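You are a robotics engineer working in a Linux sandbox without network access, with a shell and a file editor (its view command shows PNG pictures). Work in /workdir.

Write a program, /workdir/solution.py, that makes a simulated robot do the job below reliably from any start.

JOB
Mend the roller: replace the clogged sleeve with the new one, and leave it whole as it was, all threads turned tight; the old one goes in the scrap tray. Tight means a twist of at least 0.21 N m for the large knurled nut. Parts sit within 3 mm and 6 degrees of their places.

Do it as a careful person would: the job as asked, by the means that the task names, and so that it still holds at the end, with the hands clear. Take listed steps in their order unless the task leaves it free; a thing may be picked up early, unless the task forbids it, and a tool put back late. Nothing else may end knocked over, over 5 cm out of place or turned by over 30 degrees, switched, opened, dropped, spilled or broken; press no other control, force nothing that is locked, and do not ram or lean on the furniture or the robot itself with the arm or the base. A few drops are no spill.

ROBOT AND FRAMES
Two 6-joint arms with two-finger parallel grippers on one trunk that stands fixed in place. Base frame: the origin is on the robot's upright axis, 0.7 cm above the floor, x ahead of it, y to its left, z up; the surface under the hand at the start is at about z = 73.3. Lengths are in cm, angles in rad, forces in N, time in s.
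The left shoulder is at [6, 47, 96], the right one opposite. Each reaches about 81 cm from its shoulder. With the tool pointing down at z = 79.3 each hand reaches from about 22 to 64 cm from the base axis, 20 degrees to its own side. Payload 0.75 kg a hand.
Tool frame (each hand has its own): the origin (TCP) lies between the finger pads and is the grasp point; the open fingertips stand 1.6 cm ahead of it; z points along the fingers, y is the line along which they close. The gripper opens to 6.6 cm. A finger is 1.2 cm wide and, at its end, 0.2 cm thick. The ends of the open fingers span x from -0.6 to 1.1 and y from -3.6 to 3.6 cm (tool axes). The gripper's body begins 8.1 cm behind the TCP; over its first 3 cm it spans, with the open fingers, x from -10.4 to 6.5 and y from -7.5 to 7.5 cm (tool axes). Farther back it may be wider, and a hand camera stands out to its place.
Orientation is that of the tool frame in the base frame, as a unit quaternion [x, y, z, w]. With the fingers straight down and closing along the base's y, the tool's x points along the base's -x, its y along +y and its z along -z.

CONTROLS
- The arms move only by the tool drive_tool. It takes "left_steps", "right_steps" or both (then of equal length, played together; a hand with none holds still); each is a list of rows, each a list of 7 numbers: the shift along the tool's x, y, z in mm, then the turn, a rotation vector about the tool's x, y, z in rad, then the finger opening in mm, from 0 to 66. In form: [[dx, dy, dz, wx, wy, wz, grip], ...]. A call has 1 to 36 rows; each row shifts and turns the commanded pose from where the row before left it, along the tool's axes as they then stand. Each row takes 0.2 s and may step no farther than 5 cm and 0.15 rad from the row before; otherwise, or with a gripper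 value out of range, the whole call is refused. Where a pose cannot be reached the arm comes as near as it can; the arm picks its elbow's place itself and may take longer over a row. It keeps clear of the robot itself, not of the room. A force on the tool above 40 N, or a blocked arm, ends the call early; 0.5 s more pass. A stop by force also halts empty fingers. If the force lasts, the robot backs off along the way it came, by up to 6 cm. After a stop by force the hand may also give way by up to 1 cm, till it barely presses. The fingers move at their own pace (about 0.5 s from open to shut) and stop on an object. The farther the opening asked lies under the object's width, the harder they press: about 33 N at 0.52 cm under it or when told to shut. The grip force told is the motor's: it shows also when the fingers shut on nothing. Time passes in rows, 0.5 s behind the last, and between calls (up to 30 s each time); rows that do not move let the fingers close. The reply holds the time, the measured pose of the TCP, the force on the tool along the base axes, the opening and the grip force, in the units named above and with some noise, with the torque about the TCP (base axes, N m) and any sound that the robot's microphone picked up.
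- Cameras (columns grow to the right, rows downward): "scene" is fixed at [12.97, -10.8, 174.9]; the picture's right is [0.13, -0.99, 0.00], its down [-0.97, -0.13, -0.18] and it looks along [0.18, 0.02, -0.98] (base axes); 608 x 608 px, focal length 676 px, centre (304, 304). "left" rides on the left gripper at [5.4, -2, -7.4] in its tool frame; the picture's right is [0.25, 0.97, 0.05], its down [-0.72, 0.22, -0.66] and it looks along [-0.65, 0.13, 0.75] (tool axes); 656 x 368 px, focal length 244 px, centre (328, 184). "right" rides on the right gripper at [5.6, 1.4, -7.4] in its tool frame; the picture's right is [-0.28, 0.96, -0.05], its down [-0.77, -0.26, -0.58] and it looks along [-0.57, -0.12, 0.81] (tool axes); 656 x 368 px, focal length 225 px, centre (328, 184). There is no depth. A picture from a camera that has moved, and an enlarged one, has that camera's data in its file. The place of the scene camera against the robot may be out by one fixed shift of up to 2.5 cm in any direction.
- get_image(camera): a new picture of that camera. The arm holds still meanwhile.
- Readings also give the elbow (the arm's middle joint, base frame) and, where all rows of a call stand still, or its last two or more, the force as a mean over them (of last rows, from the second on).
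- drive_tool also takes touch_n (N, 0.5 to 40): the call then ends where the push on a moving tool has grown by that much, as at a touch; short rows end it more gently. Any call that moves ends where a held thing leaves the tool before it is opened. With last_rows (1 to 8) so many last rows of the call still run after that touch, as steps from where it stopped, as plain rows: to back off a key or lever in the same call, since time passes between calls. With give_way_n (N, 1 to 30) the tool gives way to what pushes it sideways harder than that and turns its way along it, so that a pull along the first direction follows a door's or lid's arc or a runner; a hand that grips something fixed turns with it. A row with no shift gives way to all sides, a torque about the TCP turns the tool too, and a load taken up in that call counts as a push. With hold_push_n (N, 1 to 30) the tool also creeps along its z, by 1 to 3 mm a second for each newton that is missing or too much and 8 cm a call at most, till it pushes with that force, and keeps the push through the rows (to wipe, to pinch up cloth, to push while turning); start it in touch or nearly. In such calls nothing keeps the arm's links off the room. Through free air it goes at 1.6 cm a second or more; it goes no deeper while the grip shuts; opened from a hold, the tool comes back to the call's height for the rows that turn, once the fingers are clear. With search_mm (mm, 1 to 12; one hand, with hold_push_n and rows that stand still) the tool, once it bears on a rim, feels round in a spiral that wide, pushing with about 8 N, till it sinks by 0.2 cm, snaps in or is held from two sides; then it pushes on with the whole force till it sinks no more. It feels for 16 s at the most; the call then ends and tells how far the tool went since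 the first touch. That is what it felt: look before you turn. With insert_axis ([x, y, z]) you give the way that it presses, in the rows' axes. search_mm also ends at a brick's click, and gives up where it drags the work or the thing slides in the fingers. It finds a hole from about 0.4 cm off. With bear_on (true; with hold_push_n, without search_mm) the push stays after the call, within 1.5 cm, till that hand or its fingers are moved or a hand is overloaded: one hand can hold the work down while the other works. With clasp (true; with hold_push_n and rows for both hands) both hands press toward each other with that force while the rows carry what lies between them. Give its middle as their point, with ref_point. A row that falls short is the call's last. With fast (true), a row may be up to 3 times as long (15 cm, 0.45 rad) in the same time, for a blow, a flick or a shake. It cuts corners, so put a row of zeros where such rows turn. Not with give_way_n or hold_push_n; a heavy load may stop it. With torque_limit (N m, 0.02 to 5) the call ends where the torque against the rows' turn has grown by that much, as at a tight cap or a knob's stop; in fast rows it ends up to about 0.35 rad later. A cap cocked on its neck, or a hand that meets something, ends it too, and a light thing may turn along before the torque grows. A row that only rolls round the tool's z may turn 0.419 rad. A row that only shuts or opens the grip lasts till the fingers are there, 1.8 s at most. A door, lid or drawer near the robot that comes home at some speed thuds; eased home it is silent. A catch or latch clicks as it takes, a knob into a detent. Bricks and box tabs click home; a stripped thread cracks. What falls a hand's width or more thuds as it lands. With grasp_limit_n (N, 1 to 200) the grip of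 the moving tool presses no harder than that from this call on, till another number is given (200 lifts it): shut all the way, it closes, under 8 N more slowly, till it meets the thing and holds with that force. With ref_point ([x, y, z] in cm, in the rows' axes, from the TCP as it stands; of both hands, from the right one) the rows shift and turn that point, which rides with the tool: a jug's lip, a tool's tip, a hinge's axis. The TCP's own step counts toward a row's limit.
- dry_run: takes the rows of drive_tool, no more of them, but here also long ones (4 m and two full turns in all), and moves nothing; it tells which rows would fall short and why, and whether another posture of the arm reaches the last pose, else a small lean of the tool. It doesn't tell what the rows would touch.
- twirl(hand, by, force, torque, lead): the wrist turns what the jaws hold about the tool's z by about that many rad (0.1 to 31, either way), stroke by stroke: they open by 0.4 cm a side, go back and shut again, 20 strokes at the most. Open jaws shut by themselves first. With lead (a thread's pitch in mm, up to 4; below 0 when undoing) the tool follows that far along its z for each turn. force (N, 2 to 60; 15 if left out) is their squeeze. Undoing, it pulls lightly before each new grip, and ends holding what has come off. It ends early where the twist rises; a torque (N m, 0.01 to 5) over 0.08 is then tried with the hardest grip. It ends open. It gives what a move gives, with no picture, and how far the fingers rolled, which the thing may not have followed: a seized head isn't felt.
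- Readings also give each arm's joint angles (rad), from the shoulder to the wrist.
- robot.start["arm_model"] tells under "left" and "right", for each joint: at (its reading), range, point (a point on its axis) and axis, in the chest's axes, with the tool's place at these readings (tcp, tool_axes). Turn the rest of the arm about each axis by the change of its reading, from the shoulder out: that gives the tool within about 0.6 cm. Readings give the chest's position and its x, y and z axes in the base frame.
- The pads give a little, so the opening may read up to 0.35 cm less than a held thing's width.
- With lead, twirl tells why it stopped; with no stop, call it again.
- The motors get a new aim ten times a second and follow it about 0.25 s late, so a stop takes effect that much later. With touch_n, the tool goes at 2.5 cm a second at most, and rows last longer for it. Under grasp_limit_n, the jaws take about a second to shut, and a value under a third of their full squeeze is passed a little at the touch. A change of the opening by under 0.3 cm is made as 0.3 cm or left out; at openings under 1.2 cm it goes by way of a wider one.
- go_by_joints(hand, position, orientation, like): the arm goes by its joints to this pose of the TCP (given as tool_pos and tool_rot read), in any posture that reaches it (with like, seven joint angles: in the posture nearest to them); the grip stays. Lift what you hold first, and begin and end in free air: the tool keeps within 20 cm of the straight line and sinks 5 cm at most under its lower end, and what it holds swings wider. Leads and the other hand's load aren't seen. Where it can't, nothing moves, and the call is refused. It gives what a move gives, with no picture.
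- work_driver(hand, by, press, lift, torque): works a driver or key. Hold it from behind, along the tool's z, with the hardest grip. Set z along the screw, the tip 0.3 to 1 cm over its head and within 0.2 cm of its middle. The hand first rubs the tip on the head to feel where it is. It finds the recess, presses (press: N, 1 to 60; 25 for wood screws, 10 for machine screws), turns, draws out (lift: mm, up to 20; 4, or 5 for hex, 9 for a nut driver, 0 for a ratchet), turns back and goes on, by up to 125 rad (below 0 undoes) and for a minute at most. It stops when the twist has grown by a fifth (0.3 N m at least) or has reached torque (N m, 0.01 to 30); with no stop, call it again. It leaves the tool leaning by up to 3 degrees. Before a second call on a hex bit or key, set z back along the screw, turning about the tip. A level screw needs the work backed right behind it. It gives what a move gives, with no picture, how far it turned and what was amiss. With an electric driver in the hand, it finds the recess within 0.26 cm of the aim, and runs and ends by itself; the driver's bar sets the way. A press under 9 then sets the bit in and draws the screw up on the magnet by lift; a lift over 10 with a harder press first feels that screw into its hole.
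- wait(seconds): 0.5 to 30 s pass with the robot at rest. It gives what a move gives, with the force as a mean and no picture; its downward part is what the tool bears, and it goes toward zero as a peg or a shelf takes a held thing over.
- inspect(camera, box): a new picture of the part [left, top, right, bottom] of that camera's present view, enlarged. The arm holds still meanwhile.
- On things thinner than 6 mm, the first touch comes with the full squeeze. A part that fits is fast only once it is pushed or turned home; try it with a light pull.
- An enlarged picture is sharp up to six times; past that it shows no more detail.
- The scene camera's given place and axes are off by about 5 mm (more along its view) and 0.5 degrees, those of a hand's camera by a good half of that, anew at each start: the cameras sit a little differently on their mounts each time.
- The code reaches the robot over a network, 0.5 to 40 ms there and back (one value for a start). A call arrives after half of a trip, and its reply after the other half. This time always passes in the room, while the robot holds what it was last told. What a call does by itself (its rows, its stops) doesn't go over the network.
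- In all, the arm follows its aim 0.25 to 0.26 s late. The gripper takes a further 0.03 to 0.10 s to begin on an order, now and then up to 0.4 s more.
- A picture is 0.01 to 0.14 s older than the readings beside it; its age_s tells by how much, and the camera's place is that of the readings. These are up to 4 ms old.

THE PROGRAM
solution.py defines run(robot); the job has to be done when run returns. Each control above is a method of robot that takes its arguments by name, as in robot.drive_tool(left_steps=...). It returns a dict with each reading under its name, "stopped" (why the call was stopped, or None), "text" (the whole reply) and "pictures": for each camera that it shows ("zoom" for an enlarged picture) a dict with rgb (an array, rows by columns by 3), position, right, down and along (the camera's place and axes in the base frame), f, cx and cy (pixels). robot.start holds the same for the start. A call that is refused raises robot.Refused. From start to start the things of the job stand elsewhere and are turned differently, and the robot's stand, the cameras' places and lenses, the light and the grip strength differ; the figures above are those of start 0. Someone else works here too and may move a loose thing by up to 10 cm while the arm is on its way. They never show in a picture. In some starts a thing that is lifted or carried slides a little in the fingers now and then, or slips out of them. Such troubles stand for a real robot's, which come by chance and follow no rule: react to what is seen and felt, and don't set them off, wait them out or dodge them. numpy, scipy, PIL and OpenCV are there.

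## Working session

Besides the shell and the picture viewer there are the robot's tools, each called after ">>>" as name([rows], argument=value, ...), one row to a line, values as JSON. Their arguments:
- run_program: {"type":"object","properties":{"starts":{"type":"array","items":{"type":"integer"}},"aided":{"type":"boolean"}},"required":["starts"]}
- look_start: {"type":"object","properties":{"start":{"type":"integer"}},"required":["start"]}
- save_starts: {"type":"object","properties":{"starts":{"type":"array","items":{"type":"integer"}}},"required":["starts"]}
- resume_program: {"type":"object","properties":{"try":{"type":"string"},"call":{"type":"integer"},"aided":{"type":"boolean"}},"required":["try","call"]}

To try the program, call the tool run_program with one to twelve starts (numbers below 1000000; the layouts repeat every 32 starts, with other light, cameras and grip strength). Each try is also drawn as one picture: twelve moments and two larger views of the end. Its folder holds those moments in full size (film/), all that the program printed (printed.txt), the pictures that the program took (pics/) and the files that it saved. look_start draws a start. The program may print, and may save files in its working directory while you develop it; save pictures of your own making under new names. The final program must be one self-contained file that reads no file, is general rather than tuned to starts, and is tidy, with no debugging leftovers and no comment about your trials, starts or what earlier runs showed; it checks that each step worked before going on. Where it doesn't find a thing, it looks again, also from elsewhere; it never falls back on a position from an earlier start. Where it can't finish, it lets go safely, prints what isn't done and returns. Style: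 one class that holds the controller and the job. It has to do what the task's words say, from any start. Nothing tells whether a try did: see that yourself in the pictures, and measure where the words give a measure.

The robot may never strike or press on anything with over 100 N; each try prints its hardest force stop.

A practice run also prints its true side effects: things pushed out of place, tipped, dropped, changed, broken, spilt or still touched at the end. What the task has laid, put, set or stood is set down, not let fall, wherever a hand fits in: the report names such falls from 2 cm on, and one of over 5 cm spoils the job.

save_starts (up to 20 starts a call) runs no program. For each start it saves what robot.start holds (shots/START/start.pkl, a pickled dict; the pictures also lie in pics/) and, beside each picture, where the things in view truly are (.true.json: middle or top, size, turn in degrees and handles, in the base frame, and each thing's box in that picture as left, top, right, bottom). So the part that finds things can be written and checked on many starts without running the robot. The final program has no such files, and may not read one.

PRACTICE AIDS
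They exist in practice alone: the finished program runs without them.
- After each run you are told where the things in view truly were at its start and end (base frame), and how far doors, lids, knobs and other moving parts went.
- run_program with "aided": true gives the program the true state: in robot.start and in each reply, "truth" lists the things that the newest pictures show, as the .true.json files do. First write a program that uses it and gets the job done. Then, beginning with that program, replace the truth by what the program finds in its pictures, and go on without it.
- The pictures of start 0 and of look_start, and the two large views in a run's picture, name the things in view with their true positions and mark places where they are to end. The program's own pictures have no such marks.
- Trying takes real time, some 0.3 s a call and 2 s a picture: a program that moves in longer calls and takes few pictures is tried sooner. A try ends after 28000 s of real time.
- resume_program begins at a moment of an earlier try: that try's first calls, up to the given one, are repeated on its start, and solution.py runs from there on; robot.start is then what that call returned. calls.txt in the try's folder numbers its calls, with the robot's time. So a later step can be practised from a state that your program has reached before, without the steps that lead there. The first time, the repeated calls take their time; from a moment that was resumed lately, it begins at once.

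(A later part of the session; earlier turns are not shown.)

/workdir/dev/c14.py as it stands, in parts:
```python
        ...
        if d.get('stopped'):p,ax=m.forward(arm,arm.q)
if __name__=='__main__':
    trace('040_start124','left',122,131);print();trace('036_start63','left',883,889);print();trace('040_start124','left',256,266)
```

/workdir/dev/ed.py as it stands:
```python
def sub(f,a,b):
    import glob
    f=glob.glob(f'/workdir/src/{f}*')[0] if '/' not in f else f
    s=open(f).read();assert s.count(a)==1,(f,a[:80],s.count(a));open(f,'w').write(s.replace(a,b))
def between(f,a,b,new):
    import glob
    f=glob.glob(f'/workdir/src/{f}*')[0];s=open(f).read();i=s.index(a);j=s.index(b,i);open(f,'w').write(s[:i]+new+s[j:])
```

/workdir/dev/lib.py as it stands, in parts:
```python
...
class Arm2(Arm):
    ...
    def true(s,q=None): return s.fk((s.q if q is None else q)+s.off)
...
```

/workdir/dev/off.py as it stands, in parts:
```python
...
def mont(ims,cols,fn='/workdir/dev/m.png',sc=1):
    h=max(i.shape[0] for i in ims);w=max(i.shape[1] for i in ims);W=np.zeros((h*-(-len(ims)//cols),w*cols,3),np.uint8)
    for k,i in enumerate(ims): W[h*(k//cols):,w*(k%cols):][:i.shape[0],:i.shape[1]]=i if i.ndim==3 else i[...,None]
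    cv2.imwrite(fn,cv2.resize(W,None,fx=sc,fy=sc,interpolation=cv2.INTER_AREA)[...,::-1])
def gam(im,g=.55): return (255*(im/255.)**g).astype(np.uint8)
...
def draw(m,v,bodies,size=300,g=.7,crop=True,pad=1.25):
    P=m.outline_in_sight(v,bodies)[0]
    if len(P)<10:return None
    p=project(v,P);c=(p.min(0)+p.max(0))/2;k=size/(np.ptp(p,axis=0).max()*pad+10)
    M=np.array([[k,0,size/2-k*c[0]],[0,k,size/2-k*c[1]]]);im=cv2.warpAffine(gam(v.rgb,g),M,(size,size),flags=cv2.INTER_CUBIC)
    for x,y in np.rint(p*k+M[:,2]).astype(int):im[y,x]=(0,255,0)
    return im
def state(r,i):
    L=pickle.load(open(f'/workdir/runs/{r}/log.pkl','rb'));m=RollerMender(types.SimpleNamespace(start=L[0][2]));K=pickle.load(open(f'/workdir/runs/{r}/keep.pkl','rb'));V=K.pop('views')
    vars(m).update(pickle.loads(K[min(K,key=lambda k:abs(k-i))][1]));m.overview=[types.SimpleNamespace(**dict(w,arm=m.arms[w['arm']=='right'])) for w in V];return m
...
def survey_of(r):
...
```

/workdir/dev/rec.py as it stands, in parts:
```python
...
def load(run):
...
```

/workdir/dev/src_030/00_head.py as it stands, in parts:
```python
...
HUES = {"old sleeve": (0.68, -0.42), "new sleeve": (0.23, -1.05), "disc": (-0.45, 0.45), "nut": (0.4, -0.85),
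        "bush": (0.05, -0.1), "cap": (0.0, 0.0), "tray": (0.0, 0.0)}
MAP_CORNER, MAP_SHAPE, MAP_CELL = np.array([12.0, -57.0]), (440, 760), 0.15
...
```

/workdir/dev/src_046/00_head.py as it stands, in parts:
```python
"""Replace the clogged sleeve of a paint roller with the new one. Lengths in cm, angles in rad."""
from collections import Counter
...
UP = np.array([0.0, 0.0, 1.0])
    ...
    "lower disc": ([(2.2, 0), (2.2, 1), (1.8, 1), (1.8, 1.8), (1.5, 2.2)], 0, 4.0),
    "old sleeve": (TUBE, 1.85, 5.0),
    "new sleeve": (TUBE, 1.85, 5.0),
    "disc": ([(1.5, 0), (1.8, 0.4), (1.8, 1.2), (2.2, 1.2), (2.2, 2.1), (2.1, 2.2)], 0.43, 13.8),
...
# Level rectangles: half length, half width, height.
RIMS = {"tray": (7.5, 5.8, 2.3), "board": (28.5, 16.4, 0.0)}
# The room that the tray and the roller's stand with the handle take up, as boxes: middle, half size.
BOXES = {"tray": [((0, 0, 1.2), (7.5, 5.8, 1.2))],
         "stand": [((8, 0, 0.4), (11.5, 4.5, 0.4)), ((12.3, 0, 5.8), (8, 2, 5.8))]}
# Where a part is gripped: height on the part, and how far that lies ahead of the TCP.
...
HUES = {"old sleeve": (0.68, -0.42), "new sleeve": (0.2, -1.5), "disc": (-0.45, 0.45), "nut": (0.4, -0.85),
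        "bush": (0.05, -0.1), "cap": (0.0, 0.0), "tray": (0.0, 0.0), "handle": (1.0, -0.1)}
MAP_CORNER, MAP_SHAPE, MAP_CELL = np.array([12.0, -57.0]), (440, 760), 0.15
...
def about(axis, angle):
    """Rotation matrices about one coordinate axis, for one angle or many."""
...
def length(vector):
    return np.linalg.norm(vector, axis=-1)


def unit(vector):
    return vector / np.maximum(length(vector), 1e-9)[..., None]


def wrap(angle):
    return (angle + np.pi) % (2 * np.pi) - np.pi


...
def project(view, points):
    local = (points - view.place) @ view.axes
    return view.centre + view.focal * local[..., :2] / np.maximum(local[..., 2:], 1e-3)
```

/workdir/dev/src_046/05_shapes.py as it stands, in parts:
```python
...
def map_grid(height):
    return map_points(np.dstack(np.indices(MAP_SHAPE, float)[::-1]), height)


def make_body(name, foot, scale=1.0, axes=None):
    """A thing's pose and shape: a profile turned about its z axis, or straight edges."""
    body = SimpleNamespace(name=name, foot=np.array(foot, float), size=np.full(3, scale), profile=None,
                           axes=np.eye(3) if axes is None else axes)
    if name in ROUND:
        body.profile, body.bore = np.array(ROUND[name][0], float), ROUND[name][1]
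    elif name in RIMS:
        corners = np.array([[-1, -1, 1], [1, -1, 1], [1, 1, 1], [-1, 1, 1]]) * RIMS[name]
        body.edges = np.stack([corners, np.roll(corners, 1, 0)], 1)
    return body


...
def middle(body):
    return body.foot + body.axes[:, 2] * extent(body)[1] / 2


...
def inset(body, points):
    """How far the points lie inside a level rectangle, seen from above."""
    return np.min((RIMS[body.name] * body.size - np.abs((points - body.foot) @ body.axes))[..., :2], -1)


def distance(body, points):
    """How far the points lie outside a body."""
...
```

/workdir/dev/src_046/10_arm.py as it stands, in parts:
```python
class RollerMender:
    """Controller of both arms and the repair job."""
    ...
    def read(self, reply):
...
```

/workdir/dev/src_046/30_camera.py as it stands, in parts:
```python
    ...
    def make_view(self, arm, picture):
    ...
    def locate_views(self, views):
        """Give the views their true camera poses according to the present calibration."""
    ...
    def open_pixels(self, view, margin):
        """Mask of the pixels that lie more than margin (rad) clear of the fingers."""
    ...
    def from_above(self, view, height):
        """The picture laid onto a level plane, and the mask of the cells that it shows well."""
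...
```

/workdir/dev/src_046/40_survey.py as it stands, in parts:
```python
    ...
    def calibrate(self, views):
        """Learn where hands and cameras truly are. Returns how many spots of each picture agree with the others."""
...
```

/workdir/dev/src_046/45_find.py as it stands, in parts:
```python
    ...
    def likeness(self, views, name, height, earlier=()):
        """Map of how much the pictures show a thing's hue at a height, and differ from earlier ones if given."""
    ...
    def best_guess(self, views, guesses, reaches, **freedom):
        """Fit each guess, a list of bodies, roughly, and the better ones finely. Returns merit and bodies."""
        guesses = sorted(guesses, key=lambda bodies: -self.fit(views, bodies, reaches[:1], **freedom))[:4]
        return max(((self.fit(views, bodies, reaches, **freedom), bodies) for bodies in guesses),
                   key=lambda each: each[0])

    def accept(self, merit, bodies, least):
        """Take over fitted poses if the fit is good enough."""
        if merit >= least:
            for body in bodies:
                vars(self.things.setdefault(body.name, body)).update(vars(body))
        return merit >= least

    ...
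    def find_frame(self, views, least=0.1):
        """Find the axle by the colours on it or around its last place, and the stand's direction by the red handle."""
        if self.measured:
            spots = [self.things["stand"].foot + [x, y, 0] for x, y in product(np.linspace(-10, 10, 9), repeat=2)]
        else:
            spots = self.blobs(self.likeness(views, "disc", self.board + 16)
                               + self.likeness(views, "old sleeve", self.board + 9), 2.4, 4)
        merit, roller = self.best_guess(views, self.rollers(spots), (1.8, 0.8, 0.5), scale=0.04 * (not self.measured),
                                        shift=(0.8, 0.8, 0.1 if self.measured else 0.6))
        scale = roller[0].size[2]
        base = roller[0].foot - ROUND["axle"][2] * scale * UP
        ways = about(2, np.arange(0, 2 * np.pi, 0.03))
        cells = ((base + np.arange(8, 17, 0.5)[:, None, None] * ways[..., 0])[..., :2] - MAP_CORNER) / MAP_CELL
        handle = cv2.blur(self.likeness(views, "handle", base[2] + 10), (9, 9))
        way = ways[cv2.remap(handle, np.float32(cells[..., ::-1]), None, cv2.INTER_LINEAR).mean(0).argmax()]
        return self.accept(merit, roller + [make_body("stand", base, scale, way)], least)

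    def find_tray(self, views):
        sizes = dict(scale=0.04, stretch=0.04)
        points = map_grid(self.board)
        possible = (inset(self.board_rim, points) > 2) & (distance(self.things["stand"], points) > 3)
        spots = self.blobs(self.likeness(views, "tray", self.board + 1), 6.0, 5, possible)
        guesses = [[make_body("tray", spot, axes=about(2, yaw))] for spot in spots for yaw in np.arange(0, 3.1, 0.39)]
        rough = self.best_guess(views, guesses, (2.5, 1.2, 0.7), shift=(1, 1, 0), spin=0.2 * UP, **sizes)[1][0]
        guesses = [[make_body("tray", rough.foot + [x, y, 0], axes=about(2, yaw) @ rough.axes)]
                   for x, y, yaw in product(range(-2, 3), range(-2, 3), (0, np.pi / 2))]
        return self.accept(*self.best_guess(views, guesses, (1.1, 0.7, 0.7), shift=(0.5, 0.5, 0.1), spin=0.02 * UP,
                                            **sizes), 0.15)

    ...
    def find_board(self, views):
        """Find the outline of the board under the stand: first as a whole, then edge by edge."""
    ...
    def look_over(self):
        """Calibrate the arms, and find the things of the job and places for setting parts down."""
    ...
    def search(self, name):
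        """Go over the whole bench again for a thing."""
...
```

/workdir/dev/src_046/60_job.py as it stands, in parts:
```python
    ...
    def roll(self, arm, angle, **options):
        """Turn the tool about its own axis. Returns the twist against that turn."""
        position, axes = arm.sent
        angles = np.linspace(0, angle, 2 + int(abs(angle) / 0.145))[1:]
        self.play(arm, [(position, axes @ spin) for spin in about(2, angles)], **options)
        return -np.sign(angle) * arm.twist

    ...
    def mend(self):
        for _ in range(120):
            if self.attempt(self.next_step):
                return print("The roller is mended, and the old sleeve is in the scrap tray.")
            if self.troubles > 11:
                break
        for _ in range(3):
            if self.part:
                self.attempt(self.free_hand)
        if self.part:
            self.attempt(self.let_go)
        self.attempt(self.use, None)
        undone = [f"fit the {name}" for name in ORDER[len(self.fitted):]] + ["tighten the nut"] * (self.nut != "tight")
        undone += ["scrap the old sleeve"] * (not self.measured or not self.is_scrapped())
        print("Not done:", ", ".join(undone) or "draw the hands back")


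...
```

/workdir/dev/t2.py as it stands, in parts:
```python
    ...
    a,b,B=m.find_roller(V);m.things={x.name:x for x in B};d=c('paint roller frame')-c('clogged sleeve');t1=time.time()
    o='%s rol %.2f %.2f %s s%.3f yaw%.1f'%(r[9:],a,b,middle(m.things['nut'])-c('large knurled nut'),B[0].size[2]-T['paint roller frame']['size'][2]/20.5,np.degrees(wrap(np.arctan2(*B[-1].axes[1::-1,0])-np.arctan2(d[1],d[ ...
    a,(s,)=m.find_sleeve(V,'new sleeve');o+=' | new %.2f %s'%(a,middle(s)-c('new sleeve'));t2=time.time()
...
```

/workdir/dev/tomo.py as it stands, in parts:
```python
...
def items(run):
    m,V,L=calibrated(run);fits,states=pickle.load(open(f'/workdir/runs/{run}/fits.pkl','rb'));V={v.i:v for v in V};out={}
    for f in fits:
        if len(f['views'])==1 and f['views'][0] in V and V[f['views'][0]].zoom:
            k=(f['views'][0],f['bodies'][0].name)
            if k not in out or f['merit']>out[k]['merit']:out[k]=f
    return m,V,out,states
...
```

```bash
cd /workdir/dev; export OMP_NUM_THREADS=1 OPENBLAS_NUM_THREADS=1; sed -n 22,119p ../src/40_survey.py; cat >> off.py <<'E'
import json
def layout(n):
    T={}
    for s in [n]+list(range(n%32,200,32)):
        for f in glob.glob(f'/workdir/shots/{s}/pics/*.true.json'):
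            j=json.load(open(f));j=j if isinstance(j,list) else next(v for v in j.values() if isinstance(v,list))
            for t in j:T.setdefault(t['name'],t)
    return T
def raw_survey(r,skip=0):
    d='/workdir/runs/'+r;n=int(r.split('start')[1])
    st=pickle.load(open(d+'/log.pkl','rb'))[0][2] if glob.glob(d+'/log.pkl') else pickle.load(open(f'/workdir/shots/{n}/start.pkl','rb'))
    m=RollerMender(types.SimpleNamespace(start=st));V=[]
    F=sorted([f for f in glob.glob(d+'/pics/*t.png') if not f.split('/')[-1].startswith('000')],key=lambda f:int(f.split('/')[-1].split('_')[0]))[skip:skip+16]
    for f in F:V.append(m.make_view(m.arms['right' in f],dict(json.load(open(f[:-3]+'json')),rgb=cv2.imread(f)[...,::-1])))
    m.survey=lambda s:V
    return m,V,layout(n)
E
python3 - <<'E'
from off import *
m,V,T=raw_survey('047_start144');t=time.time();m.look_over();print(time.time()-t)
print(T['roller job board'],T['paint roller frame'])
for b in m.things['stand'],m.board_rim,m.things['tray']:print(b.name,b.foot,b.size,np.degrees(np.arctan2(b.axes[1,0],b.axes[0,0])))
pickle.dump({k:v for k,v in vars(m).items() if k not in('survey','robot')},open('/tmp/m144.pkl','wb'))
E
```

```text
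    def texture(self, view):
        """Fine detail of the bench from above, freed of light and shade, and where it is valid."""
        picture, shown = self.from_above(view, self.table)
        level, weight = np.log(picture + np.float32(15)), shown.astype(np.float32)
        fine, broad = (cv2.GaussianBlur(level * weight[..., None], (0, 0), sigma)
                       / (cv2.GaussianBlur(weight, (0, 0), sigma)[..., None] + 1e-6) for sigma in (1.1, 4.0))
        detail = 128 + 127 * np.tanh(6 * (fine - broad) * weight[..., None])
        return detail.astype(np.uint8), cv2.erode(shown, np.ones((15, 15), np.uint8), borderValue=0)

    def coarse_matches(self, views):
        sift = cv2.SIFT_create(500, contrastThreshold=0.03)
        found = []
        for view in views:
            detail, valid = self.texture(view)
            grey = cv2.cvtColor(detail, cv2.COLOR_RGB2GRAY)
            spots = {key.pt for key in sift.detect(grey, valid)}
            keys, words = sift.compute(grey, [cv2.KeyPoint(x, y, 5.0, 0.0) for x, y in spots])
            found.append((np.array([key.pt for key in keys]), words))
        for (i, (here, words)), (j, (there, others)) in combinations(enumerate(found), 2):
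            if min(len(here), len(there)) < 10:
                continue
            alike = (unit(words) @ unit(others).T) * (length(here[:, None] - there) < 12 / MAP_CELL)
            best = alike.argmax(1)
            keep = (alike.argmax(0)[best] == np.arange(len(here))) & (alike.max(1) > 0.85)
            if keep.sum() >= 8:
                here, there = here[keep], there[best[keep]]
                agree = cv2.estimateAffine2D(here, there, ransacReprojThreshold=5)[1][:, 0] > 0
                if agree.sum() >= 8:
                    yield i, j, here[agree], there[agree]

    def fine_matches(self, views):
        found = []
        for view in views:
            detail, valid = self.texture(view)
            grey = cv2.cvtColor(detail, cv2.COLOR_RGB2GRAY)
            corners = cv2.goodFeaturesToTrack(grey, 250, 0.004, 14, mask=valid, blockSize=9)
            found.append((detail, valid, np.zeros((0, 2), np.float32) if corners is None else corners[:, 0]))
        for (i, (detail, _, here)), (j, (other, valid, _)) in combinations(enumerate(found), 2):
            here = here[valid[here[:, 1].astype(int), here[:, 0].astype(int)] > 0]
            if len(here):
                there, followed, _ = cv2.calcOpticalFlowPyrLK(detail, other, here, None, winSize=(17, 17), maxLevel=1)
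                keep = [k for k in np.flatnonzero((followed[:, 0] > 0) & (length(here - there) < 9))
                        if cv2.matchTemplate(cv2.getRectSubPix(detail, (17, 17), here[k].tolist()),
                                             cv2.getRectSubPix(other, (17, 17), there[k].tolist()),
                                             cv2.TM_CCOEFF_NORMED)[0, 0] > 0.8]
                yield i, j, here[keep].astype(float), there[keep].astype(float)

    def adjust(self, views, matches, tolerances):
        """Fit joint offsets, camera mounts and the bench's height so that matched spots coincide.

        Till the board's outline is known, a spot is taken to lie on the board where that suits it better.
        """
        owners, pixels, points = [], [], []
        for i, j, here, there in matches:
            points.append(map_points(here, self.table))
            owners.append(np.tile([i, j], (len(here), 1)))
            pixels.append(np.stack([(project(views[k], map_points(cells, self.table)) - views[k].centre)
                                    / views[k].focal for k, cells in ((i, here), (j, there))], 1))
        if not owners:
            raise RuntimeError("the pictures of the bench do not match")
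        owners, pixels, points = map(np.concatenate, (owners, pixels, points))
        sights = np.concatenate([pixels, np.ones_like(pixels[..., :1])], -1)
        spread = np.r_[np.tile(np.r_[0.03, 0.01, 0.01, 0.06, 0.06, 0.06, 0.01, 0.01, 0.01, 0.02, 0.015, 0.001,
                                     1e-6, 3e-4, 5e-4, 2e-3, 1e-3, 1e-6, 0.004, 0.004, 0.004], 2), 1.5]
        prior = np.r_[np.zeros(42), self.table]

        def gaps(values):
            for arm, own in zip(self.arms, values[:42].reshape(2, 21).copy()):
                arm.flaws, arm.camera_turn = own[:18].reshape(3, 6), own[18:]
            self.table, self.board = values[42], values[42] + BOARD_THICKNESS
            self.locate_views(views)
            places = np.array([view.place - self.table * UP for view in views])
            ray = np.einsum("nkij,nkj->nki", np.array([view.axes for view in views])[owners], sights)
            slope = ray[..., :2] / ray[..., 2:]
            on_table = np.diff(places[owners, :2] - slope * places[owners, 2:], axis=1)[:, 0]
            on_board = on_table + BOARD_THICKNESS * (slope[:, 1] - slope[:, 0])
            raised = inset(self.board_rim, points) > -1 if self.board_rim else 1.3 * length(on_board) < length(on_table)
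            return np.where(raised[:, None], on_board, on_table) * 38 / places[:, 2].mean()

        def residuals(values, tolerance):
            gap = gaps(values) / tolerance
            return np.r_[(gap / np.sqrt(1 + length(gap) ** 2)[:, None]).ravel(), (values - prior) / spread]

        values = np.concatenate([np.r_[arm.flaws.ravel(), arm.camera_turn] for arm in self.arms] + [[self.table]])
        for tolerance in tolerances:
            values = least_squares(residuals, values, x_scale=spread, max_nfev=12, ftol=1e-3, args=(tolerance,)).x
        return np.bincount(owners[length(gaps(values)) < 0.12].ravel(), minlength=len(views))

    def fit_fingers(self, views):
        """Find where the camera truly sits by the fingers' outline in the mean of a hand's pictures."""
        view = SimpleNamespace(**vars(views[0]))
        view.rgb, view.blurred = np.mean([each.rgb for each in views], 0).astype(np.uint8), {}
        position, axes = view.tool
        tries = []
        for reach in (1.3, 0.9, 0.6):
            fingers = make_body("fingers", position, axes=axes)
            fingers.edges = np.vstack([(FINGER_EDGES + [0, view.width / 2, 0]) * [1, side, 1] for side in (1, -1)])
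47.3428521156311
{'name': 'roller job board', 'centre': [45.2, 13.2, 75.1], 'size': [59.4, 33.3, 0.9], 'yaw': -87.0, 'tilt': 0, 'foot_top_z': [74.6, 75.5], 'box': [157, 234, 549, 608]} {'name': 'paint roller frame', 'centre': [47.8, 22.5, 86.6], 'size': [25.4, 9.7, 22.2], 'yaw': -68.0, 'tilt': 0, 'foot_top_z': [75.5, 97.7], 'box': [248, 256, 403, 398]}
stand [51.13 14.44 75.62] [1.07 1.07 1.07] 18.907607239317166
board [48.93 12.02 75.62] [1.1  0.81 1.05] -0.5537448349423096
tray [46.61 23.04 75.21] [1.19 0.8  0.99] 112.2978244080925
```

```bash
cd /workdir/dev; export OMP_NUM_THREADS=1 OPENBLAS_NUM_THREADS=1; cat ../src/35_edges.py; python3 - <<'E'
from off import *
m,V,T=raw_survey('047_start144');vars(m).update(pickle.load(open('/tmp/m144.pkl','rb')));V=m.overview
h=m.likeness(V,'handle',m.board+10)
P=[m.from_above(v,m.board+10) for v in V];a=sum(p[0].astype(float)*p[1][...,None] for p in P)/(sum(p[1].astype(float) for p in P)[...,None]+1e-3)
mont([gam(a),np.uint8(255*h/h.max()),gam(V[0].rgb),gam(V[6].rgb)],2,sc=.8);print(h.max())
E
```

```text
    # ------------------------------------------------------------------ fitting outlines to pictures

    @staticmethod
    def edge_profiles(view, pixels, tangents, steps):
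        """Edge strength (0..1) on 25 places across each outline point, steps pixels apart."""
        normals = tangents[:, ::-1] * [1, -1]
        gap = max(1, round(np.median(steps)))
        if gap not in view.blurred:
            view.blurred = {gap: cv2.GaussianBlur(view.rgb + np.float32(14), (0, 0), 0.6 * gap)}
        line = pixels[:, None] + np.arange(-12, 13)[:, None] * (normals * steps[:, None])[:, None]

        def colours(along, across):
            places = np.float32(line + gap * (along * tangents + across * normals)[:, None])
            return cv2.remap(view.blurred[gap], places, None, cv2.INTER_LINEAR, borderMode=cv2.BORDER_REPLICATE)

        one, other = (sum(colours(along, across) for along in (-3, -1.5, 0, 1.5, 3)) for across in (-0.8, 0.8))
        strength = length((one - other) / one.mean(1, keepdims=True))
        return strength / (0.08 + 0.5 * strength + 0.5 * strength.max(1, keepdims=True))

    def outline_in_sight(self, view, bodies):
        """The part of the bodies' outline that the picture shows; of a group, the round ones count."""
        bodies = [body for body in bodies if body.profile is not None] or bodies
        points, tangents = map(np.vstack, zip(*(outline(body, view.place) for body in bodies)))
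        pixels = project(view, points)
        seen = np.all((pixels > 3) & (pixels < np.array(view.rgb.shape[1::-1]) - 4), 1)
        if bodies[0].name != "fingers":
            seen[seen] = self.open_pixels(view, 0.02)[tuple(pixels[seen].astype(int).T[::-1])] > 0
            sure = [body for body in self.things.values() if body.name not in self.doubtful]
            for body in {body.name: body for body in sure + bodies}.values():
                if body.profile is not None:
                    seen[seen] = ~hides(body, points[seen], view.place)
        return points[seen], tangents[seen]

    def outline_samples(self, view, bodies, freedoms, reach):
        """Edge profiles across the visible outline, and how each freedom shifts the outline along them."""
        points, tangents = self.outline_in_sight(view, bodies)
        if not len(points):
            return np.zeros((0, 25)), np.zeros((0, 8))
        pixels, spokes = project(view, points), points - middle(bodies[0])
        tangents = unit(project(view, points + 0.01 * tangents) - pixels)
        steps = np.maximum(reach * view.focal / ((points - view.place) @ view.axes[:, 2]) / 12, 0.3)
        motions = [*np.eye(3), *np.cross(np.eye(3)[:, None], spokes), spokes,
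                   (spokes @ bodies[0].axes * [1, -1, 0]) @ bodies[0].axes.T]
        moved = np.array([project(view, points + 1e-3 * motion) - pixels for motion in motions]) / 1e-3
        slopes = np.sum(moved * tangents[:, ::-1] * [1, -1], -1).T @ freedoms / steps[:, None]
        return self.edge_profiles(view, pixels, tangents, steps), slopes

    def best_step(self, profiles, slopes, moved):
        """The change of the freedoms that brings the outline onto the strongest edges, and its merit."""
        rows = np.arange(len(profiles))
        merit = np.pad(profiles - profiles.mean(1, keepdims=True), ((0, 0), (1, 1)))
        few = rows[::1 + len(rows) // 500]
        shape = np.linalg.cholesky(np.linalg.inv(slopes.T @ slopes / (16 * len(rows)) + np.eye(8)))
        best = np.zeros(8)
        for width in (1.0, 0.6, 0.3, 0.15):
            tried = np.vstack([best, best + width * self.random.normal(size=(800, 8)) @ shape.T])
            places = np.rint(tried @ slopes[few].T + 13).astype(int).clip(0, 26)
            best = tried[np.argmax(merit[few, places].mean(1) - 0.003 * length(moved + tried) ** 2)]
        before, centre, after = profiles[:, :-2], profiles[:, 1:-1], profiles[:, 2:]
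        peaks = np.arange(-11, 12) + 0.5 * (before - after) / np.minimum(before + after - 2 * centre, -1e-6)
        peaks[(centre <= before) | (centre < after) | (centre < 0.3)] = 99
        for _ in range(6):
            nearest = np.abs(peaks - (slopes @ best)[:, None]).argmin(1)
            miss = peaks[rows, nearest] - slopes @ best
            weighted = slopes.T * centre[rows, nearest] * np.clip(1 - (miss / 3) ** 2, 0, 1) ** 2
            best = best + np.linalg.solve(weighted @ slopes + 2 * np.eye(8), weighted @ miss - 2 * (moved + best))
        return best, merit[rows, np.rint(slopes @ best + 13).astype(int).clip(0, 26)].sum() / (len(rows) + 15)

    def fit(self, views, bodies, reaches, shift, spin=(0, 0, 0), scale=0.0, stretch=0.0, axes=np.eye(3)):
        """Move the bodies as one, by about the given amounts at most, till their outline lies on edges.

        The reaches are the widths of the search, from wide to narrow. Returns how well the outline fits.
        """
        freedoms = block_diag(axes * shift, axes * spin, scale, stretch)
        moved, merit = np.zeros(8), 0.0
        for reach in reaches:
            samples = [self.outline_samples(view, bodies, freedoms, reach) for view in views]
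            profiles, slopes = map(np.vstack, zip(*samples))
            if len(profiles) < 15:
                return 0.0
            step, merit = self.best_step(profiles, slopes, moved)
            moved, step, pivot = moved + step, freedoms @ step, middle(bodies[0])
            for body in bodies:
                body.foot = pivot + step[:3] + (1 + step[6]) * turn(step[3:6]) @ (body.foot - pivot)
                body.axes = turn(step[3:6]) @ body.axes
                body.size = body.size * (1 + step[6] + step[7] * np.array([1, -1, 0]))
        return merit

0.5569005
```

View /workdir/dev/m.png

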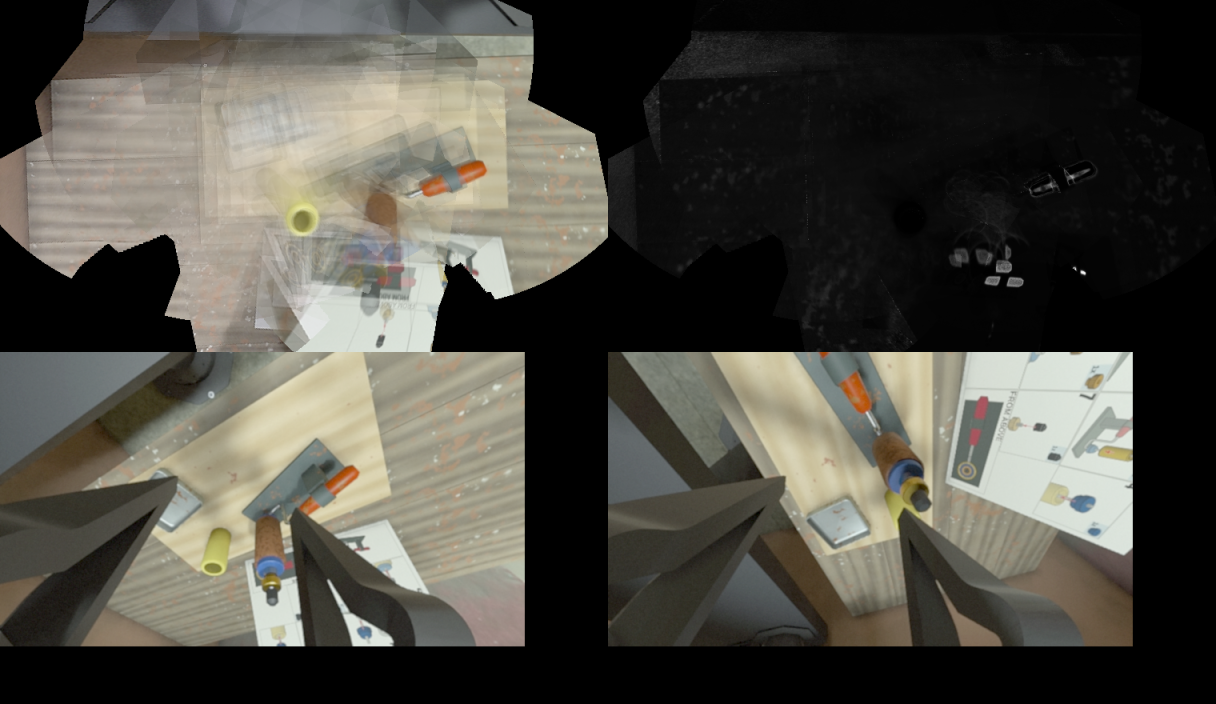

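```bash
cd /workdir/dev; export OMP_NUM_THREADS=1 OPENBLAS_NUM_THREADS=1; cat > c17.py <<'E'
from off import *
ims=[]
for r in ['039_start110','039_start113','039_start115','040_start120','040_start122','040_start127','041_start130','046_start135']:
    m,V,T=survey_of(r);s=state(r,70);st=s.things['stand'];m.things=s.things;sc=st.size[2]
    RIMS['plate']=(11.5,4.5,.8);yaw=np.radians(layout(int(r.split('start')[1]))['paint roller frame']['yaw']+180);A=about(2,yaw)
    fr=dict(shift=(1,1,.3),spin=.03*UP,scale=.04,stretch=.04)
    mer,(b,)=m.best_guess(V,[[make_body('plate',st.foot+A@[8*sc,0,0],sc,A)] for _ in range(3)],(1.5,.8,.4),**fr)
    print(r,'%.2f'%mer,(b.foot-st.foot)@b.axes/sc,RIMS['plate']*b.size/sc,'%.3f'%sc,np.degrees(wrap(np.arctan2(b.axes[1,0],b.axes[0,0])-yaw)).round(1))
    ims+=[draw(m,V[k],[b]) for k in(3,12)]
mont([i for i in ims[:8] if i is not None],4)
E
python3 c17.py
```

```text
039_start110 0.37 [ 7.22 -0.1  -0.26] [11.34  4.66  0.81] 1.065 1.0
039_start113 0.39 [ 7.57 -0.02 -0.49] [11.6   4.57  0.81] 1.071 -0.6
039_start115 0.36 [7.17 0.02 0.11] [11.15  4.48  0.79] 1.080 0.9
040_start120 0.37 [ 7.25  0.04 -0.13] [11.34  4.6   0.8 ] 1.068 0.5
040_start122 0.38 [ 7.04  0.15 -0.08] [11.33  4.53  0.8 ] 1.064 0.5
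040_start127 0.39 [ 7.18 -0.01 -0.27] [11.29  4.57  0.8 ] 1.039 0.4
041_start130 0.35 [ 7.23 -0.14 -0.38] [11.37  4.6   0.8 ] 0.980 0.9
046_start135 0.38 [ 7.22  0.19 -0.01] [11.36  4.56  0.8 ] 0.996 0.5
```

View /workdir/dev/m.png

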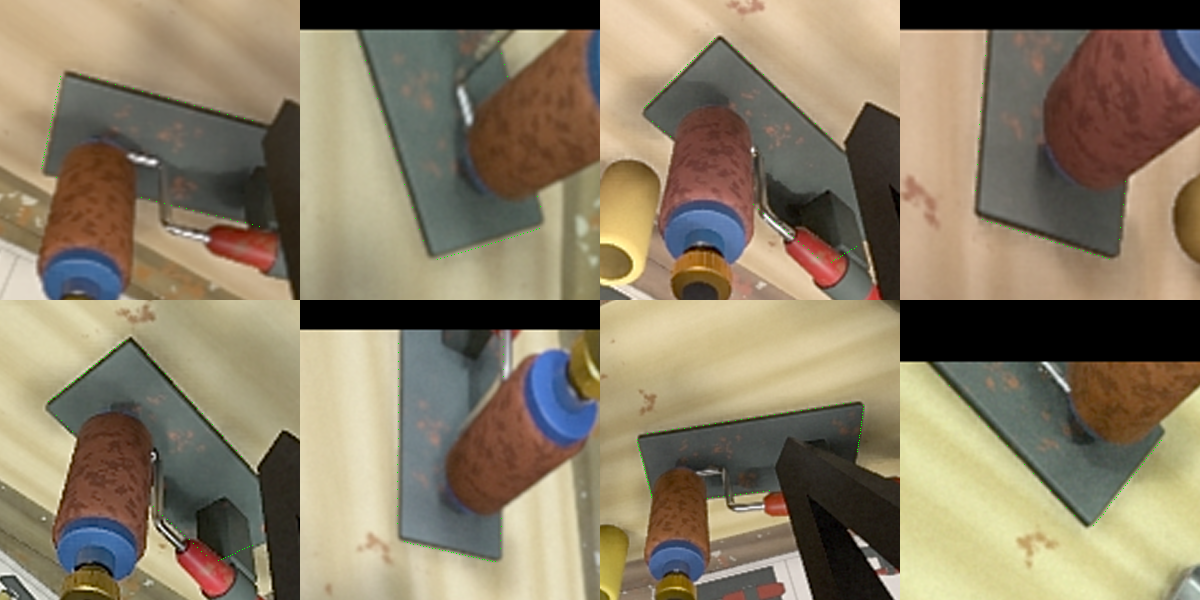

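```bash
cd /workdir/dev; export OMP_NUM_THREADS=1 OPENBLAS_NUM_THREADS=1; python3 - <<'E'
from ed import *
sub('00','''RIMS = {"tray": (7.5, 5.8, 2.3), "board": (28.5, 16.4, 0.0)}''','''RIMS = {"tray": (7.5, 5.8, 2.3), "board": (28.5, 16.4, 0.0), "stand": (11.35, 4.55, 0.6)}
PLATE_OFFSET = 7.2  # from the axle to the middle of the stand's plate''')
sub('00','''[((8, 0, 0.4), (11.5, 4.5, 0.4)),''','''[((PLATE_OFFSET, 0, 0.4), (11.4, 4.6, 0.4)),''')
sub('00',''', "tray": (0.0, 0.0), "handle": (1.0, -0.1)}''',''', "tray": (0.0, 0.0)}''')
sub('05','''        body.edges = np.stack([corners, np.roll(corners, 1, 0)], 1)''','''        body.edges = np.stack([corners, np.roll(corners, 1, 0)], 1) + [PLATE_OFFSET * (name == "stand"), 0, 0]''')
sub('45','''and the stand's direction by the red handle."""''','''and the stand's direction by its plate."""''')
between('45','''        ways = about(2, np.arange(0, 2 * np.pi, 0.03))''','''    def find_tray''','''        guesses = [[make_body("stand", base, scale, axes)] for axes in about(2, np.arange(0, 6.2, 0.13))]
        plate_merit, (plate,) = self.best_guess(views, guesses, (2.0, 1.0, 0.6), shift=0.3, spin=0.07 * UP, scale=0.02)
        return self.accept(min(merit, plate_merit / 2), roller + [make_body("stand", base, scale, plate.axes)], least)

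''')
E
mkdir -p sv; cat > c18.py <<'E'
from off import *
cv2.setNumThreads(1)
R={}
for d in sorted(glob.glob('/workdir/runs/03[015679]_*')+glob.glob('/workdir/runs/04[0-2]_*')+glob.glob('/workdir/runs/04[67]_*')):R[int(d.split('start')[1])]=d.split('/')[-1]
R=sorted(R.values(),reverse=True)+['039_start112']
def yaw(b):return np.degrees(np.arctan2(b.axes[1,0],b.axes[0,0]))
for r in R[int(sys.argv[1])::2]:
    try:m,V,T=raw_survey(r)
    except Exception as e:print(r,'skip',e);continue
    M={};bg=m.best_guess
    def g(v,gs,*a,**k):
        o=bg(v,gs,*a,**k);M[o[1][0].name]=o;return o
    m.best_guess=g;msg=''
    try:m.look_over()
    except RuntimeError as e:msg=str(e)[:30]
    s=''
    for n,tn in(('axle','clogged sleeve'),('stand','paint roller frame'),('board','roller job board'),('new sleeve','new sleeve'),('tray','scrap tray')):
        if n not in M:continue
        me,b=M[n][0],M[n][1][0];t=T.get(tn);s+=' |%s %.2f'%(n[:2],me)
        if t and n!='stand':s+=' d%.1f'%length(b.foot[:2]-t['centre'][:2])
        if t and n in RIMS:s+=' y%d'%(np.degrees(wrap(np.radians(yaw(b)-t['yaw']+180))) if n=='stand' else (yaw(b)-t['yaw']+90)%180-90)
        if n in('board','tray'):s+=' %.2f %.2f'%tuple(b.size[:2])
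    print(r.replace('_start',':'),s,msg,flush=True)
    pickle.dump({k:v for k,v in vars(m).items() if k not in('survey','robot','best_guess','overview')},open(f'sv/{r}.pkl','wb'))
E
nohup python3 c18.py 0 > a.txt 2>&1 &
nohup python3 c18.py 1 > b.txt 2>&1 &
sleep 560; cat a.txt b.txt
```

```text
047:153  |ax 0.27 d0.1 |st 0.36 y0 |bo 0.53 d0.2 y0 1.04 1.02 |ne 0.31 d0.1 |tr 0.40 d0.2 y0 0.92 1.04 
047:151  |ax 0.23 d1.2 |st 0.34 y0 |bo 0.37 d1.3 y-1 1.03 1.03 |ne 0.30 d1.2 |tr 0.36 d0.9 y0 1.07 1.05 
047:149  |ax 0.26 d0.2 |st 0.41 y0 |bo 0.47 d0.2 y0 1.01 0.99 |ne 0.32 d0.1 |tr 0.36 d0.1 y0 0.96 0.97 
047:147  |ax 0.24 d0.5 |st 0.35 y0 |bo 0.46 d0.3 y0 1.03 0.95 |ne 0.30 d0.6 |tr 0.35 d0.3 y1 1.00 1.02 
047:145  |ax 0.27 d0.2 |st 0.37 y0 |bo 0.41 d0.2 y0 1.01 0.96 |ne 0.29 d0.3 |tr 0.36 d0.2 y0 1.01 1.03 
046:143  |ax 0.23 d0.8 |st 0.36 y0 |bo 0.45 d0.6 y0 0.95 0.95 |ne 0.29 d0.7 |tr 0.39 d0.6 y0 0.93 0.98 
046:138  |ax 0.28 d0.3 |st 0.35 y0 |bo 0.52 d0.3 y0 1.04 0.95 |ne 0.34 d0.4 |tr 0.41 d0.2 y0 1.02 0.98 
046:112  |ax 0.19 d0.3 |st 0.31 y0 |bo 0.38 d0.5 y0 1.04 1.01 |ne 0.26 d0.3 |tr 0.36 0.92 1.03 
042:142  |ax 0.22 d0.6 |st 0.35 y0 |bo 0.35 d0.5 y0 1.05 1.00 |ne 0.26 d0.8 |tr 0.34 d0.7 y0 1.03 0.91 
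042:140  |ax 0.25 d0.8 |st 0.39 y0 |bo 0.43 d0.7 y0 1.03 1.03 |ne 0.30 d0.9 |tr 0.40 d0.9 y0 0.96 1.00 
042:136  |ax 0.23 d0.1 |st 0.39 y0 |bo 0.39 d1.7 y0 0.99 0.95 |ne 0.28 d0.2 |tr 0.35 d0.2 y0 1.00 0.93 
047:152  |ax 0.28 d0.4 |st 0.37 y0 |bo 0.44 d0.3 y0 1.01 0.96 |ne 0.31 d0.5 |tr 0.41 d0.5 y0 0.96 1.00 
047:150  |ax 0.25 d0.3 |st 0.40 y0 |bo 0.35 d0.3 y0 0.96 1.03 |ne 0.28 d0.4 |tr 0.35 d0.3 y0 0.96 1.01 
047:148  |ax 0.23 d0.5 |st 0.34 y0 |bo 0.44 d0.4 y1 1.03 0.98 |ne 0.29 d0.6 |tr 0.37 d0.7 y1 0.95 0.90 
047:146  |ax 0.22 d0.6 |st 0.36 y0 |bo 0.46 d0.4 y0 1.03 1.02 |ne 0.32 d0.7 |tr 0.41 d0.5 y0 0.98 1.04 
047:144  |ax 0.24 d0.3 |st 0.32 y0 |bo 0.46 d0.4 y0 1.04 1.01 |ne 0.31 d0.4 |tr 0.40 0.92 1.03 
046:139  |ax 0.27 d0.5 |st 0.39 y0 |bo 0.40 d2.0 y0 1.04 0.92 |ne 0.32 d0.7 |tr 0.36 d0.5 y0 0.96 1.01 
046:135  |ax 0.23 d0.3 |st 0.38 y0 |bo 0.38 d0.4 y0 1.03 1.02 |ne 0.27 d0.4 |tr 0.34 d0.1 y1 0.97 0.98 
046:107  |ax 0.24 d0.5 |st 0.39 y0 |bo 0.37 d1.3 y0 1.04 0.97 |ne 0.30 d0.7 |tr 0.34 d0.4 y0 0.97 1.02 
042:141  |ax 0.22 d0.2 |st 0.36 y0 |bo 0.41 d0.1 y0 0.98 0.96 |ne 0.30 d0.1 |tr 0.33 d0.0 y0 1.04 1.01 
042:137  |ax 0.25 d0.4 |st 0.43 y0 |bo 0.47 d0.6 y0 0.98 0.96 |ne 0.28 d0.4 |tr 0.34 d1.4 y0 0.88 0.95 
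042:134  |ax 0.24 d0.5 |st 0.34 y0 |bo 0.44 d0.6 y0 1.02 0.95 |ne 0.32 d0.5 |tr 0.37 d0.5 y0 0.93 0.93 
```

```bash
sleep 575
```

```text
(no output)
```

```bash
sleep 575
```

```text
(no output)
```

```bash
cd /workdir/dev; for i in $(seq 57); do pgrep -f c18.py >/dev/null || break; sleep 10; done; cat > c19.py <<'E'
import re,numpy as np
L=open('a.txt').read().splitlines()+open('b.txt').read().splitlines();print(len(L))
S={}
for l in L:
    odd='|tr' not in l or re.search('[a-z]{3}',l)
    for p in l.split('|')[1:]:
        w=p.split();S.setdefault(w[0],[]).append(float(w[1]))
        d=re.search(r' d([\d.]+)',p);y=re.search(r' y(-?\d+)',p);z=re.findall(r' ([01]\.\d\d)',p)[1:]
        odd=odd or d and float(d[1])>1.5 or y and abs(int(y[1]))>2 or any(abs(float(x)-1)>.11 for x in z)
    if odd:print(l)
for k,v in S.items():print(k,np.sort(v)[:6],np.median(v))
E
python3 c19.py
```

```text
89
042:136  |ax 0.23 d0.1 |st 0.39 y0 |bo 0.39 d1.7 y0 0.99 0.95 |ne 0.28 d0.2 |tr 0.35 d0.2 y0 1.00 0.93 
041:130  |ax 0.23 d0.6 |st 0.35 y0 |bo 0.43 d1.8 y0 1.02 0.95 |ne 0.27 d0.7 |tr 0.35 d0.6 y0 0.98 1.03 
037:104  |ax 0.23 d0.1 |st 0.40 y0 |bo 0.40 d1.9 y0 0.99 0.94 |ne 0.29 d0.2 |tr 0.38 d0.1 y0 1.01 0.94 
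046:139  |ax 0.27 d0.5 |st 0.39 y0 |bo 0.40 d2.0 y0 1.04 0.92 |ne 0.32 d0.7 |tr 0.36 d0.5 y0 0.96 1.01 
042:137  |ax 0.25 d0.4 |st 0.43 y0 |bo 0.47 d0.6 y0 0.98 0.96 |ne 0.28 d0.4 |tr 0.34 d1.4 y0 0.88 0.95 
ax [0.19 0.19 0.2  0.2  0.2  0.2 ] 0.24
st [0.3  0.31 0.31 0.32 0.33 0.33] 0.37
bo [0.32 0.33 0.35 0.35 0.35 0.36] 0.43
ne [0.21 0.24 0.24 0.25 0.25 0.26] 0.29
tr [0.25 0.27 0.3  0.3  0.3  0.31] 0.37
```

```bash
cd /workdir/dev; pgrep -f c18.py; export OMP_NUM_THREADS=1 OPENBLAS_NUM_THREADS=1; ls sv | wc -l; cp a.txt sv_a.txt; cp b.txt sv_b.txt; grep -h "tr 0.2\|ne 0.21" sv_a.txt sv_b.txt; cat > c20.py <<'E'
from off import *
cv2.setNumThreads(1)
def cached(r):
    m,V,T=raw_survey(r);vars(m).update(pickle.load(open(f'sv/{r}.pkl','rb')))
    for v in V:v.arm=m.arms[v.arm.name=='right']
    m.locate_views(V);m.overview=V;return m,V,T
def margin(like,radius,at,possible=True,near=4):
    inner,outer=(cv2.blur(like,(int(w*radius/MAP_CELL),)*2) for w in(1.7,3.2));c=np.where(possible,inner-.8*outer,-1)
    d=length((map_grid(0)-at)[...,:2]);return '%.2f/%.2f'%(c[d<near/2+.5].max(),c[d>near+radius].max())
def hue(m,V,p,rad):
    H=[]
    for v in V:
        q=p+rad*unit((v.place-p)*[1,1,0]);x,y=project(v,q).astype(int)
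        if 3<x<650 and 3<y<364 and m.open_pixels(v,.03)[y,x]:l=np.log(v.rgb[y-1:y+2,x-1:x+2].mean((0,1))+6);H.append(l[::2]-l[1])
    return np.median(H,0)
if __name__=='__main__':
  for f in sorted(glob.glob('sv/*.pkl'))[int(sys.argv[1])::2]:
    r=f[3:-4];m,V,T=cached(r);t=m.things;P=map_grid(m.board)
    a=margin(m.likeness(V,'disc',m.board+16)+m.likeness(V,'old sleeve',m.board+9),2.4,t['axle'].foot)
    b=margin(sum(m.likeness(V,'new sleeve',m.board+h) for h in(3,8)),2.7,t['new sleeve'].foot,inset(m.board_rim,P)>-6)
    c=margin(m.likeness(V,'tray',m.board+1),6.,t['tray'].foot,(inset(m.board_rim,P)>2)&(distance(t['stand'],P)>3))
    print(r.replace('_start',':'),a,b,c,*['%.2f %.2f'%tuple(h) for h in(hue(m,V,middle(t['old sleeve']),2.7),hue(m,V,middle(t['new sleeve']),2.7),hue(m,V,t['tray'].foot+.3*UP,0))],flush=True)
E
timeout 560 python3 c20.py 0 > a.txt 2>&1 & timeout 560 python3 c20.py 1 > b.txt 2>&1; wait; python3 - <<'E'
import numpy as np
L=[l.replace('/',' ').split() for l in open('a.txt').read().splitlines()+open('b.txt').read().splitlines()];N=[l[0] for l in L];A=np.array([l[1:] for l in L],float);print(len(N))
for k,n in enumerate(('roller','new','tray')):
    o=np.argsort(A[:,2*k]/A[:,2*k+1].clip(.005))[:5];print(n,[(N[i],*A[i,2*k:2*k+2].tolist()) for i in o])
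print(A[:,6:].min(0),np.median(A[:,6:],0),A[:,6:].max(0))
E
```

```text
89
040:122  |ax 0.24 d0.5 |st 0.38 y0 |bo 0.43 d0.4 y0 1.05 0.99 |ne 0.31 d0.3 |tr 0.25 d0.5 y0 0.92 1.03 
036:65  |ax 0.21 d0.2 |st 0.35 y0 |bo 0.36 d0.3 y0 0.94 1.03 |ne 0.21 d0.2 |tr 0.30 d0.3 y0 1.05 1.06 
035:58  |ax 0.24 d0.4 |st 0.37 y0 |bo 0.44 d0.3 y0 1.05 0.99 |ne 0.29 d0.3 |tr 0.27 d0.5 y0 0.93 1.03 
89
roller [('041:133', 0.31, 0.28), ('047:150', 0.26, 0.21), ('031:48', 0.35, 0.26), ('036:59', 0.19, 0.14), ('046:135', 0.37, 0.25)]
new [('041:132', 0.59, 0.25), ('031:50', 0.46, 0.19), ('030:16', 0.25, 0.1), ('037:106', 0.29, 0.11), ('037:103', 0.33, 0.12)]
tray [('035:56', 0.4, 0.24), ('040:120', 0.42, 0.25), ('037:106', 0.32, 0.19), ('047:152', 0.34, 0.2), ('040:128', 0.32, 0.17)]
[ 0.46 -1.28  0.05 -2.14 -0.11 -0.17] [ 0.67 -0.56  0.24 -1.12  0.03 -0.06] [ 0.89 -0.22  0.36 -0.65  0.12  0.04]
```

```bash
cd /workdir/dev; export OMP_NUM_THREADS=1 OPENBLAS_NUM_THREADS=1; cat > c21.py <<'E'
from c20 import *
if sys.argv[1]=='first':
  for r in ['047_start144','046_start112','036_start65','040_start122','047_start151','042_start142','047_start150','036_start59','041_start133','031_start48','037_start106']:
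    m,V,T=raw_survey(r);M={};bg=m.best_guess
    def g(v,gs,*a,**k):
        o=bg(v,gs,*a,**k);M[o[1][0].name]=round(o[0],2);return o
    m.best_guess=g;m.calibrate(V);print(r,{k:float(v) for k,v in M.items()},flush=True)
else:
  for f in sorted(glob.glob('sv/*.pkl'))[::6]:
    r=f[3:-4];m,V,T=cached(r);M={};bg=m.best_guess;t=m.things
    def g(v,gs,*a,**k):
        o=bg(v,gs,*a,**k);M[o[1][0].name]='%.2f %s'%(o[0],o[1][0].size[:2]);return o
    m.best_guess=g;st=t['stand'];A=st.axes
    m.best_guess(V,[[make_body('stand',st.foot,st.size[2],a@A)] for a in about(2,np.arange(.6,5.7,.13))],(2.,1.,.6),shift=.3,spin=.07*UP,scale=.02)
    bl=m.blobs;tr=t['tray'].foot.copy();m.blobs=lambda l,ra,c,p:bl(l,ra,c,p&(length(map_grid(m.board)-tr)>15));m.find_tray(V)
    st.axes=about(2,1.5)@A;m.find_board(V);print(r,M,flush=True)
E
timeout 570 python3 c21.py first > a.txt 2>&1 & timeout 570 python3 c21.py wrong > b.txt 2>&1; wait; cat a.txt b.txt
```

```text
047_start144 {'axle': 0.24, 'stand': 0.2800000011920929, 'board': 0.46000000834465027}
046_start112 {'axle': 0.19, 'stand': 0.2800000011920929, 'board': 0.4000000059604645}
036_start65 {'axle': 0.20999999344348907, 'stand': 0.3100000023841858, 'board': 0.36000001430511475}
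040_start122 {'axle': 0.23999999463558197, 'stand': 0.33000001311302185, 'board': 0.4399999976158142}
047_start151 {'axle': 0.23000000417232513, 'stand': 0.28999999165534973, 'board': 0.3700000047683716}
042_start142 {'axle': 0.20000000298023224, 'stand': 0.27000001072883606, 'board': 0.3700000047683716}
047_start150 {'axle': 0.25, 'stand': 0.33000001311302185, 'board': 0.36000001430511475}
036_start59 {'axle': 0.22, 'stand': 0.3199999928474426, 'board': 0.4000000059604645}
041_start133 {'axle': 0.26, 'stand': 0.3, 'board': 0.4000000059604645}
031_start48 {'axle': 0.22, 'stand': 0.30000001192092896, 'board': 0.44999998807907104}
037_start106 {'axle': 0.23999999463558197, 'stand': 0.3100000023841858, 'board': 0.4399999976158142}
030_start12 {'stand': '0.20 [0.97 0.97]', 'tray': '0.10 [0.98 1.01]', 'board': '0.19 [0.99 0.95]'}
030_start19 {'stand': '0.22 [1.05 1.05]', 'tray': '0.13 [0.97 0.92]', 'board': '0.23 [0.77 0.92]'}
031_start50 {'stand': '0.20 [1.02 1.02]', 'tray': '0.10 [1.06 1.03]', 'board': '0.14 [0.97 0.78]'}
035_start54 {'stand': '0.26 [0.88 0.88]', 'tray': '0.12 [1.05 0.95]', 'board': '0.25 [0.9  0.91]'}
036_start60 {'stand': '0.21 [1.03 1.03]', 'tray': '0.19 [1.18 0.99]', 'board': '0.26 [0.81 1.19]'}
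036_start70 {'stand': '0.27 [1.1 1.1]', 'tray': '0.16 [0.9  1.02]', 'board': '0.15 [0.97 0.93]'}
037_start103 {'stand': '0.25 [0.94 0.94]', 'tray': '0.11 [1.07 1.02]', 'board': '0.26 [0.81 0.97]'}
039_start110 {'stand': '0.22 [1.05 1.05]', 'tray': '0.16 [1.05 0.93]', 'board': '0.17 [0.93 0.82]'}
039_start116 {'stand': '0.20 [1.1 1.1]', 'tray': '0.10 [0.97 0.96]', 'board': '0.22 [0.89 1.48]'}
040_start122 {'stand': '0.29 [1.08 1.08]', 'tray': '0.10 [0.97 0.88]', 'board': '0.22 [0.98 1.17]'}
041_start124 {'stand': '0.22 [1.03 1.03]', 'tray': '0.19 [1.23 1.01]', 'board': '0.27 [0.82 1.2 ]'}
041_start46 {'stand': '0.23 [1.05 1.05]', 'tray': '0.19 [1.03 0.86]', 'board': '0.16 [0.94 1.04]'}
042_start142 {'stand': '0.21 [1.05 1.05]', 'tray': '0.16 [1.01 1.02]', 'board': '0.17 [0.85 0.83]'}
046_start143 {'stand': '0.21 [0.98 0.98]', 'tray': '0.07 [1.03 1.  ]', 'board': '0.20 [0.81 1.12]'}
047_start149 {'stand': '0.21 [1.08 1.08]', 'tray': '0.14 [1.12 0.99]', 'board': '0.23 [0.94 0.92]'}
```

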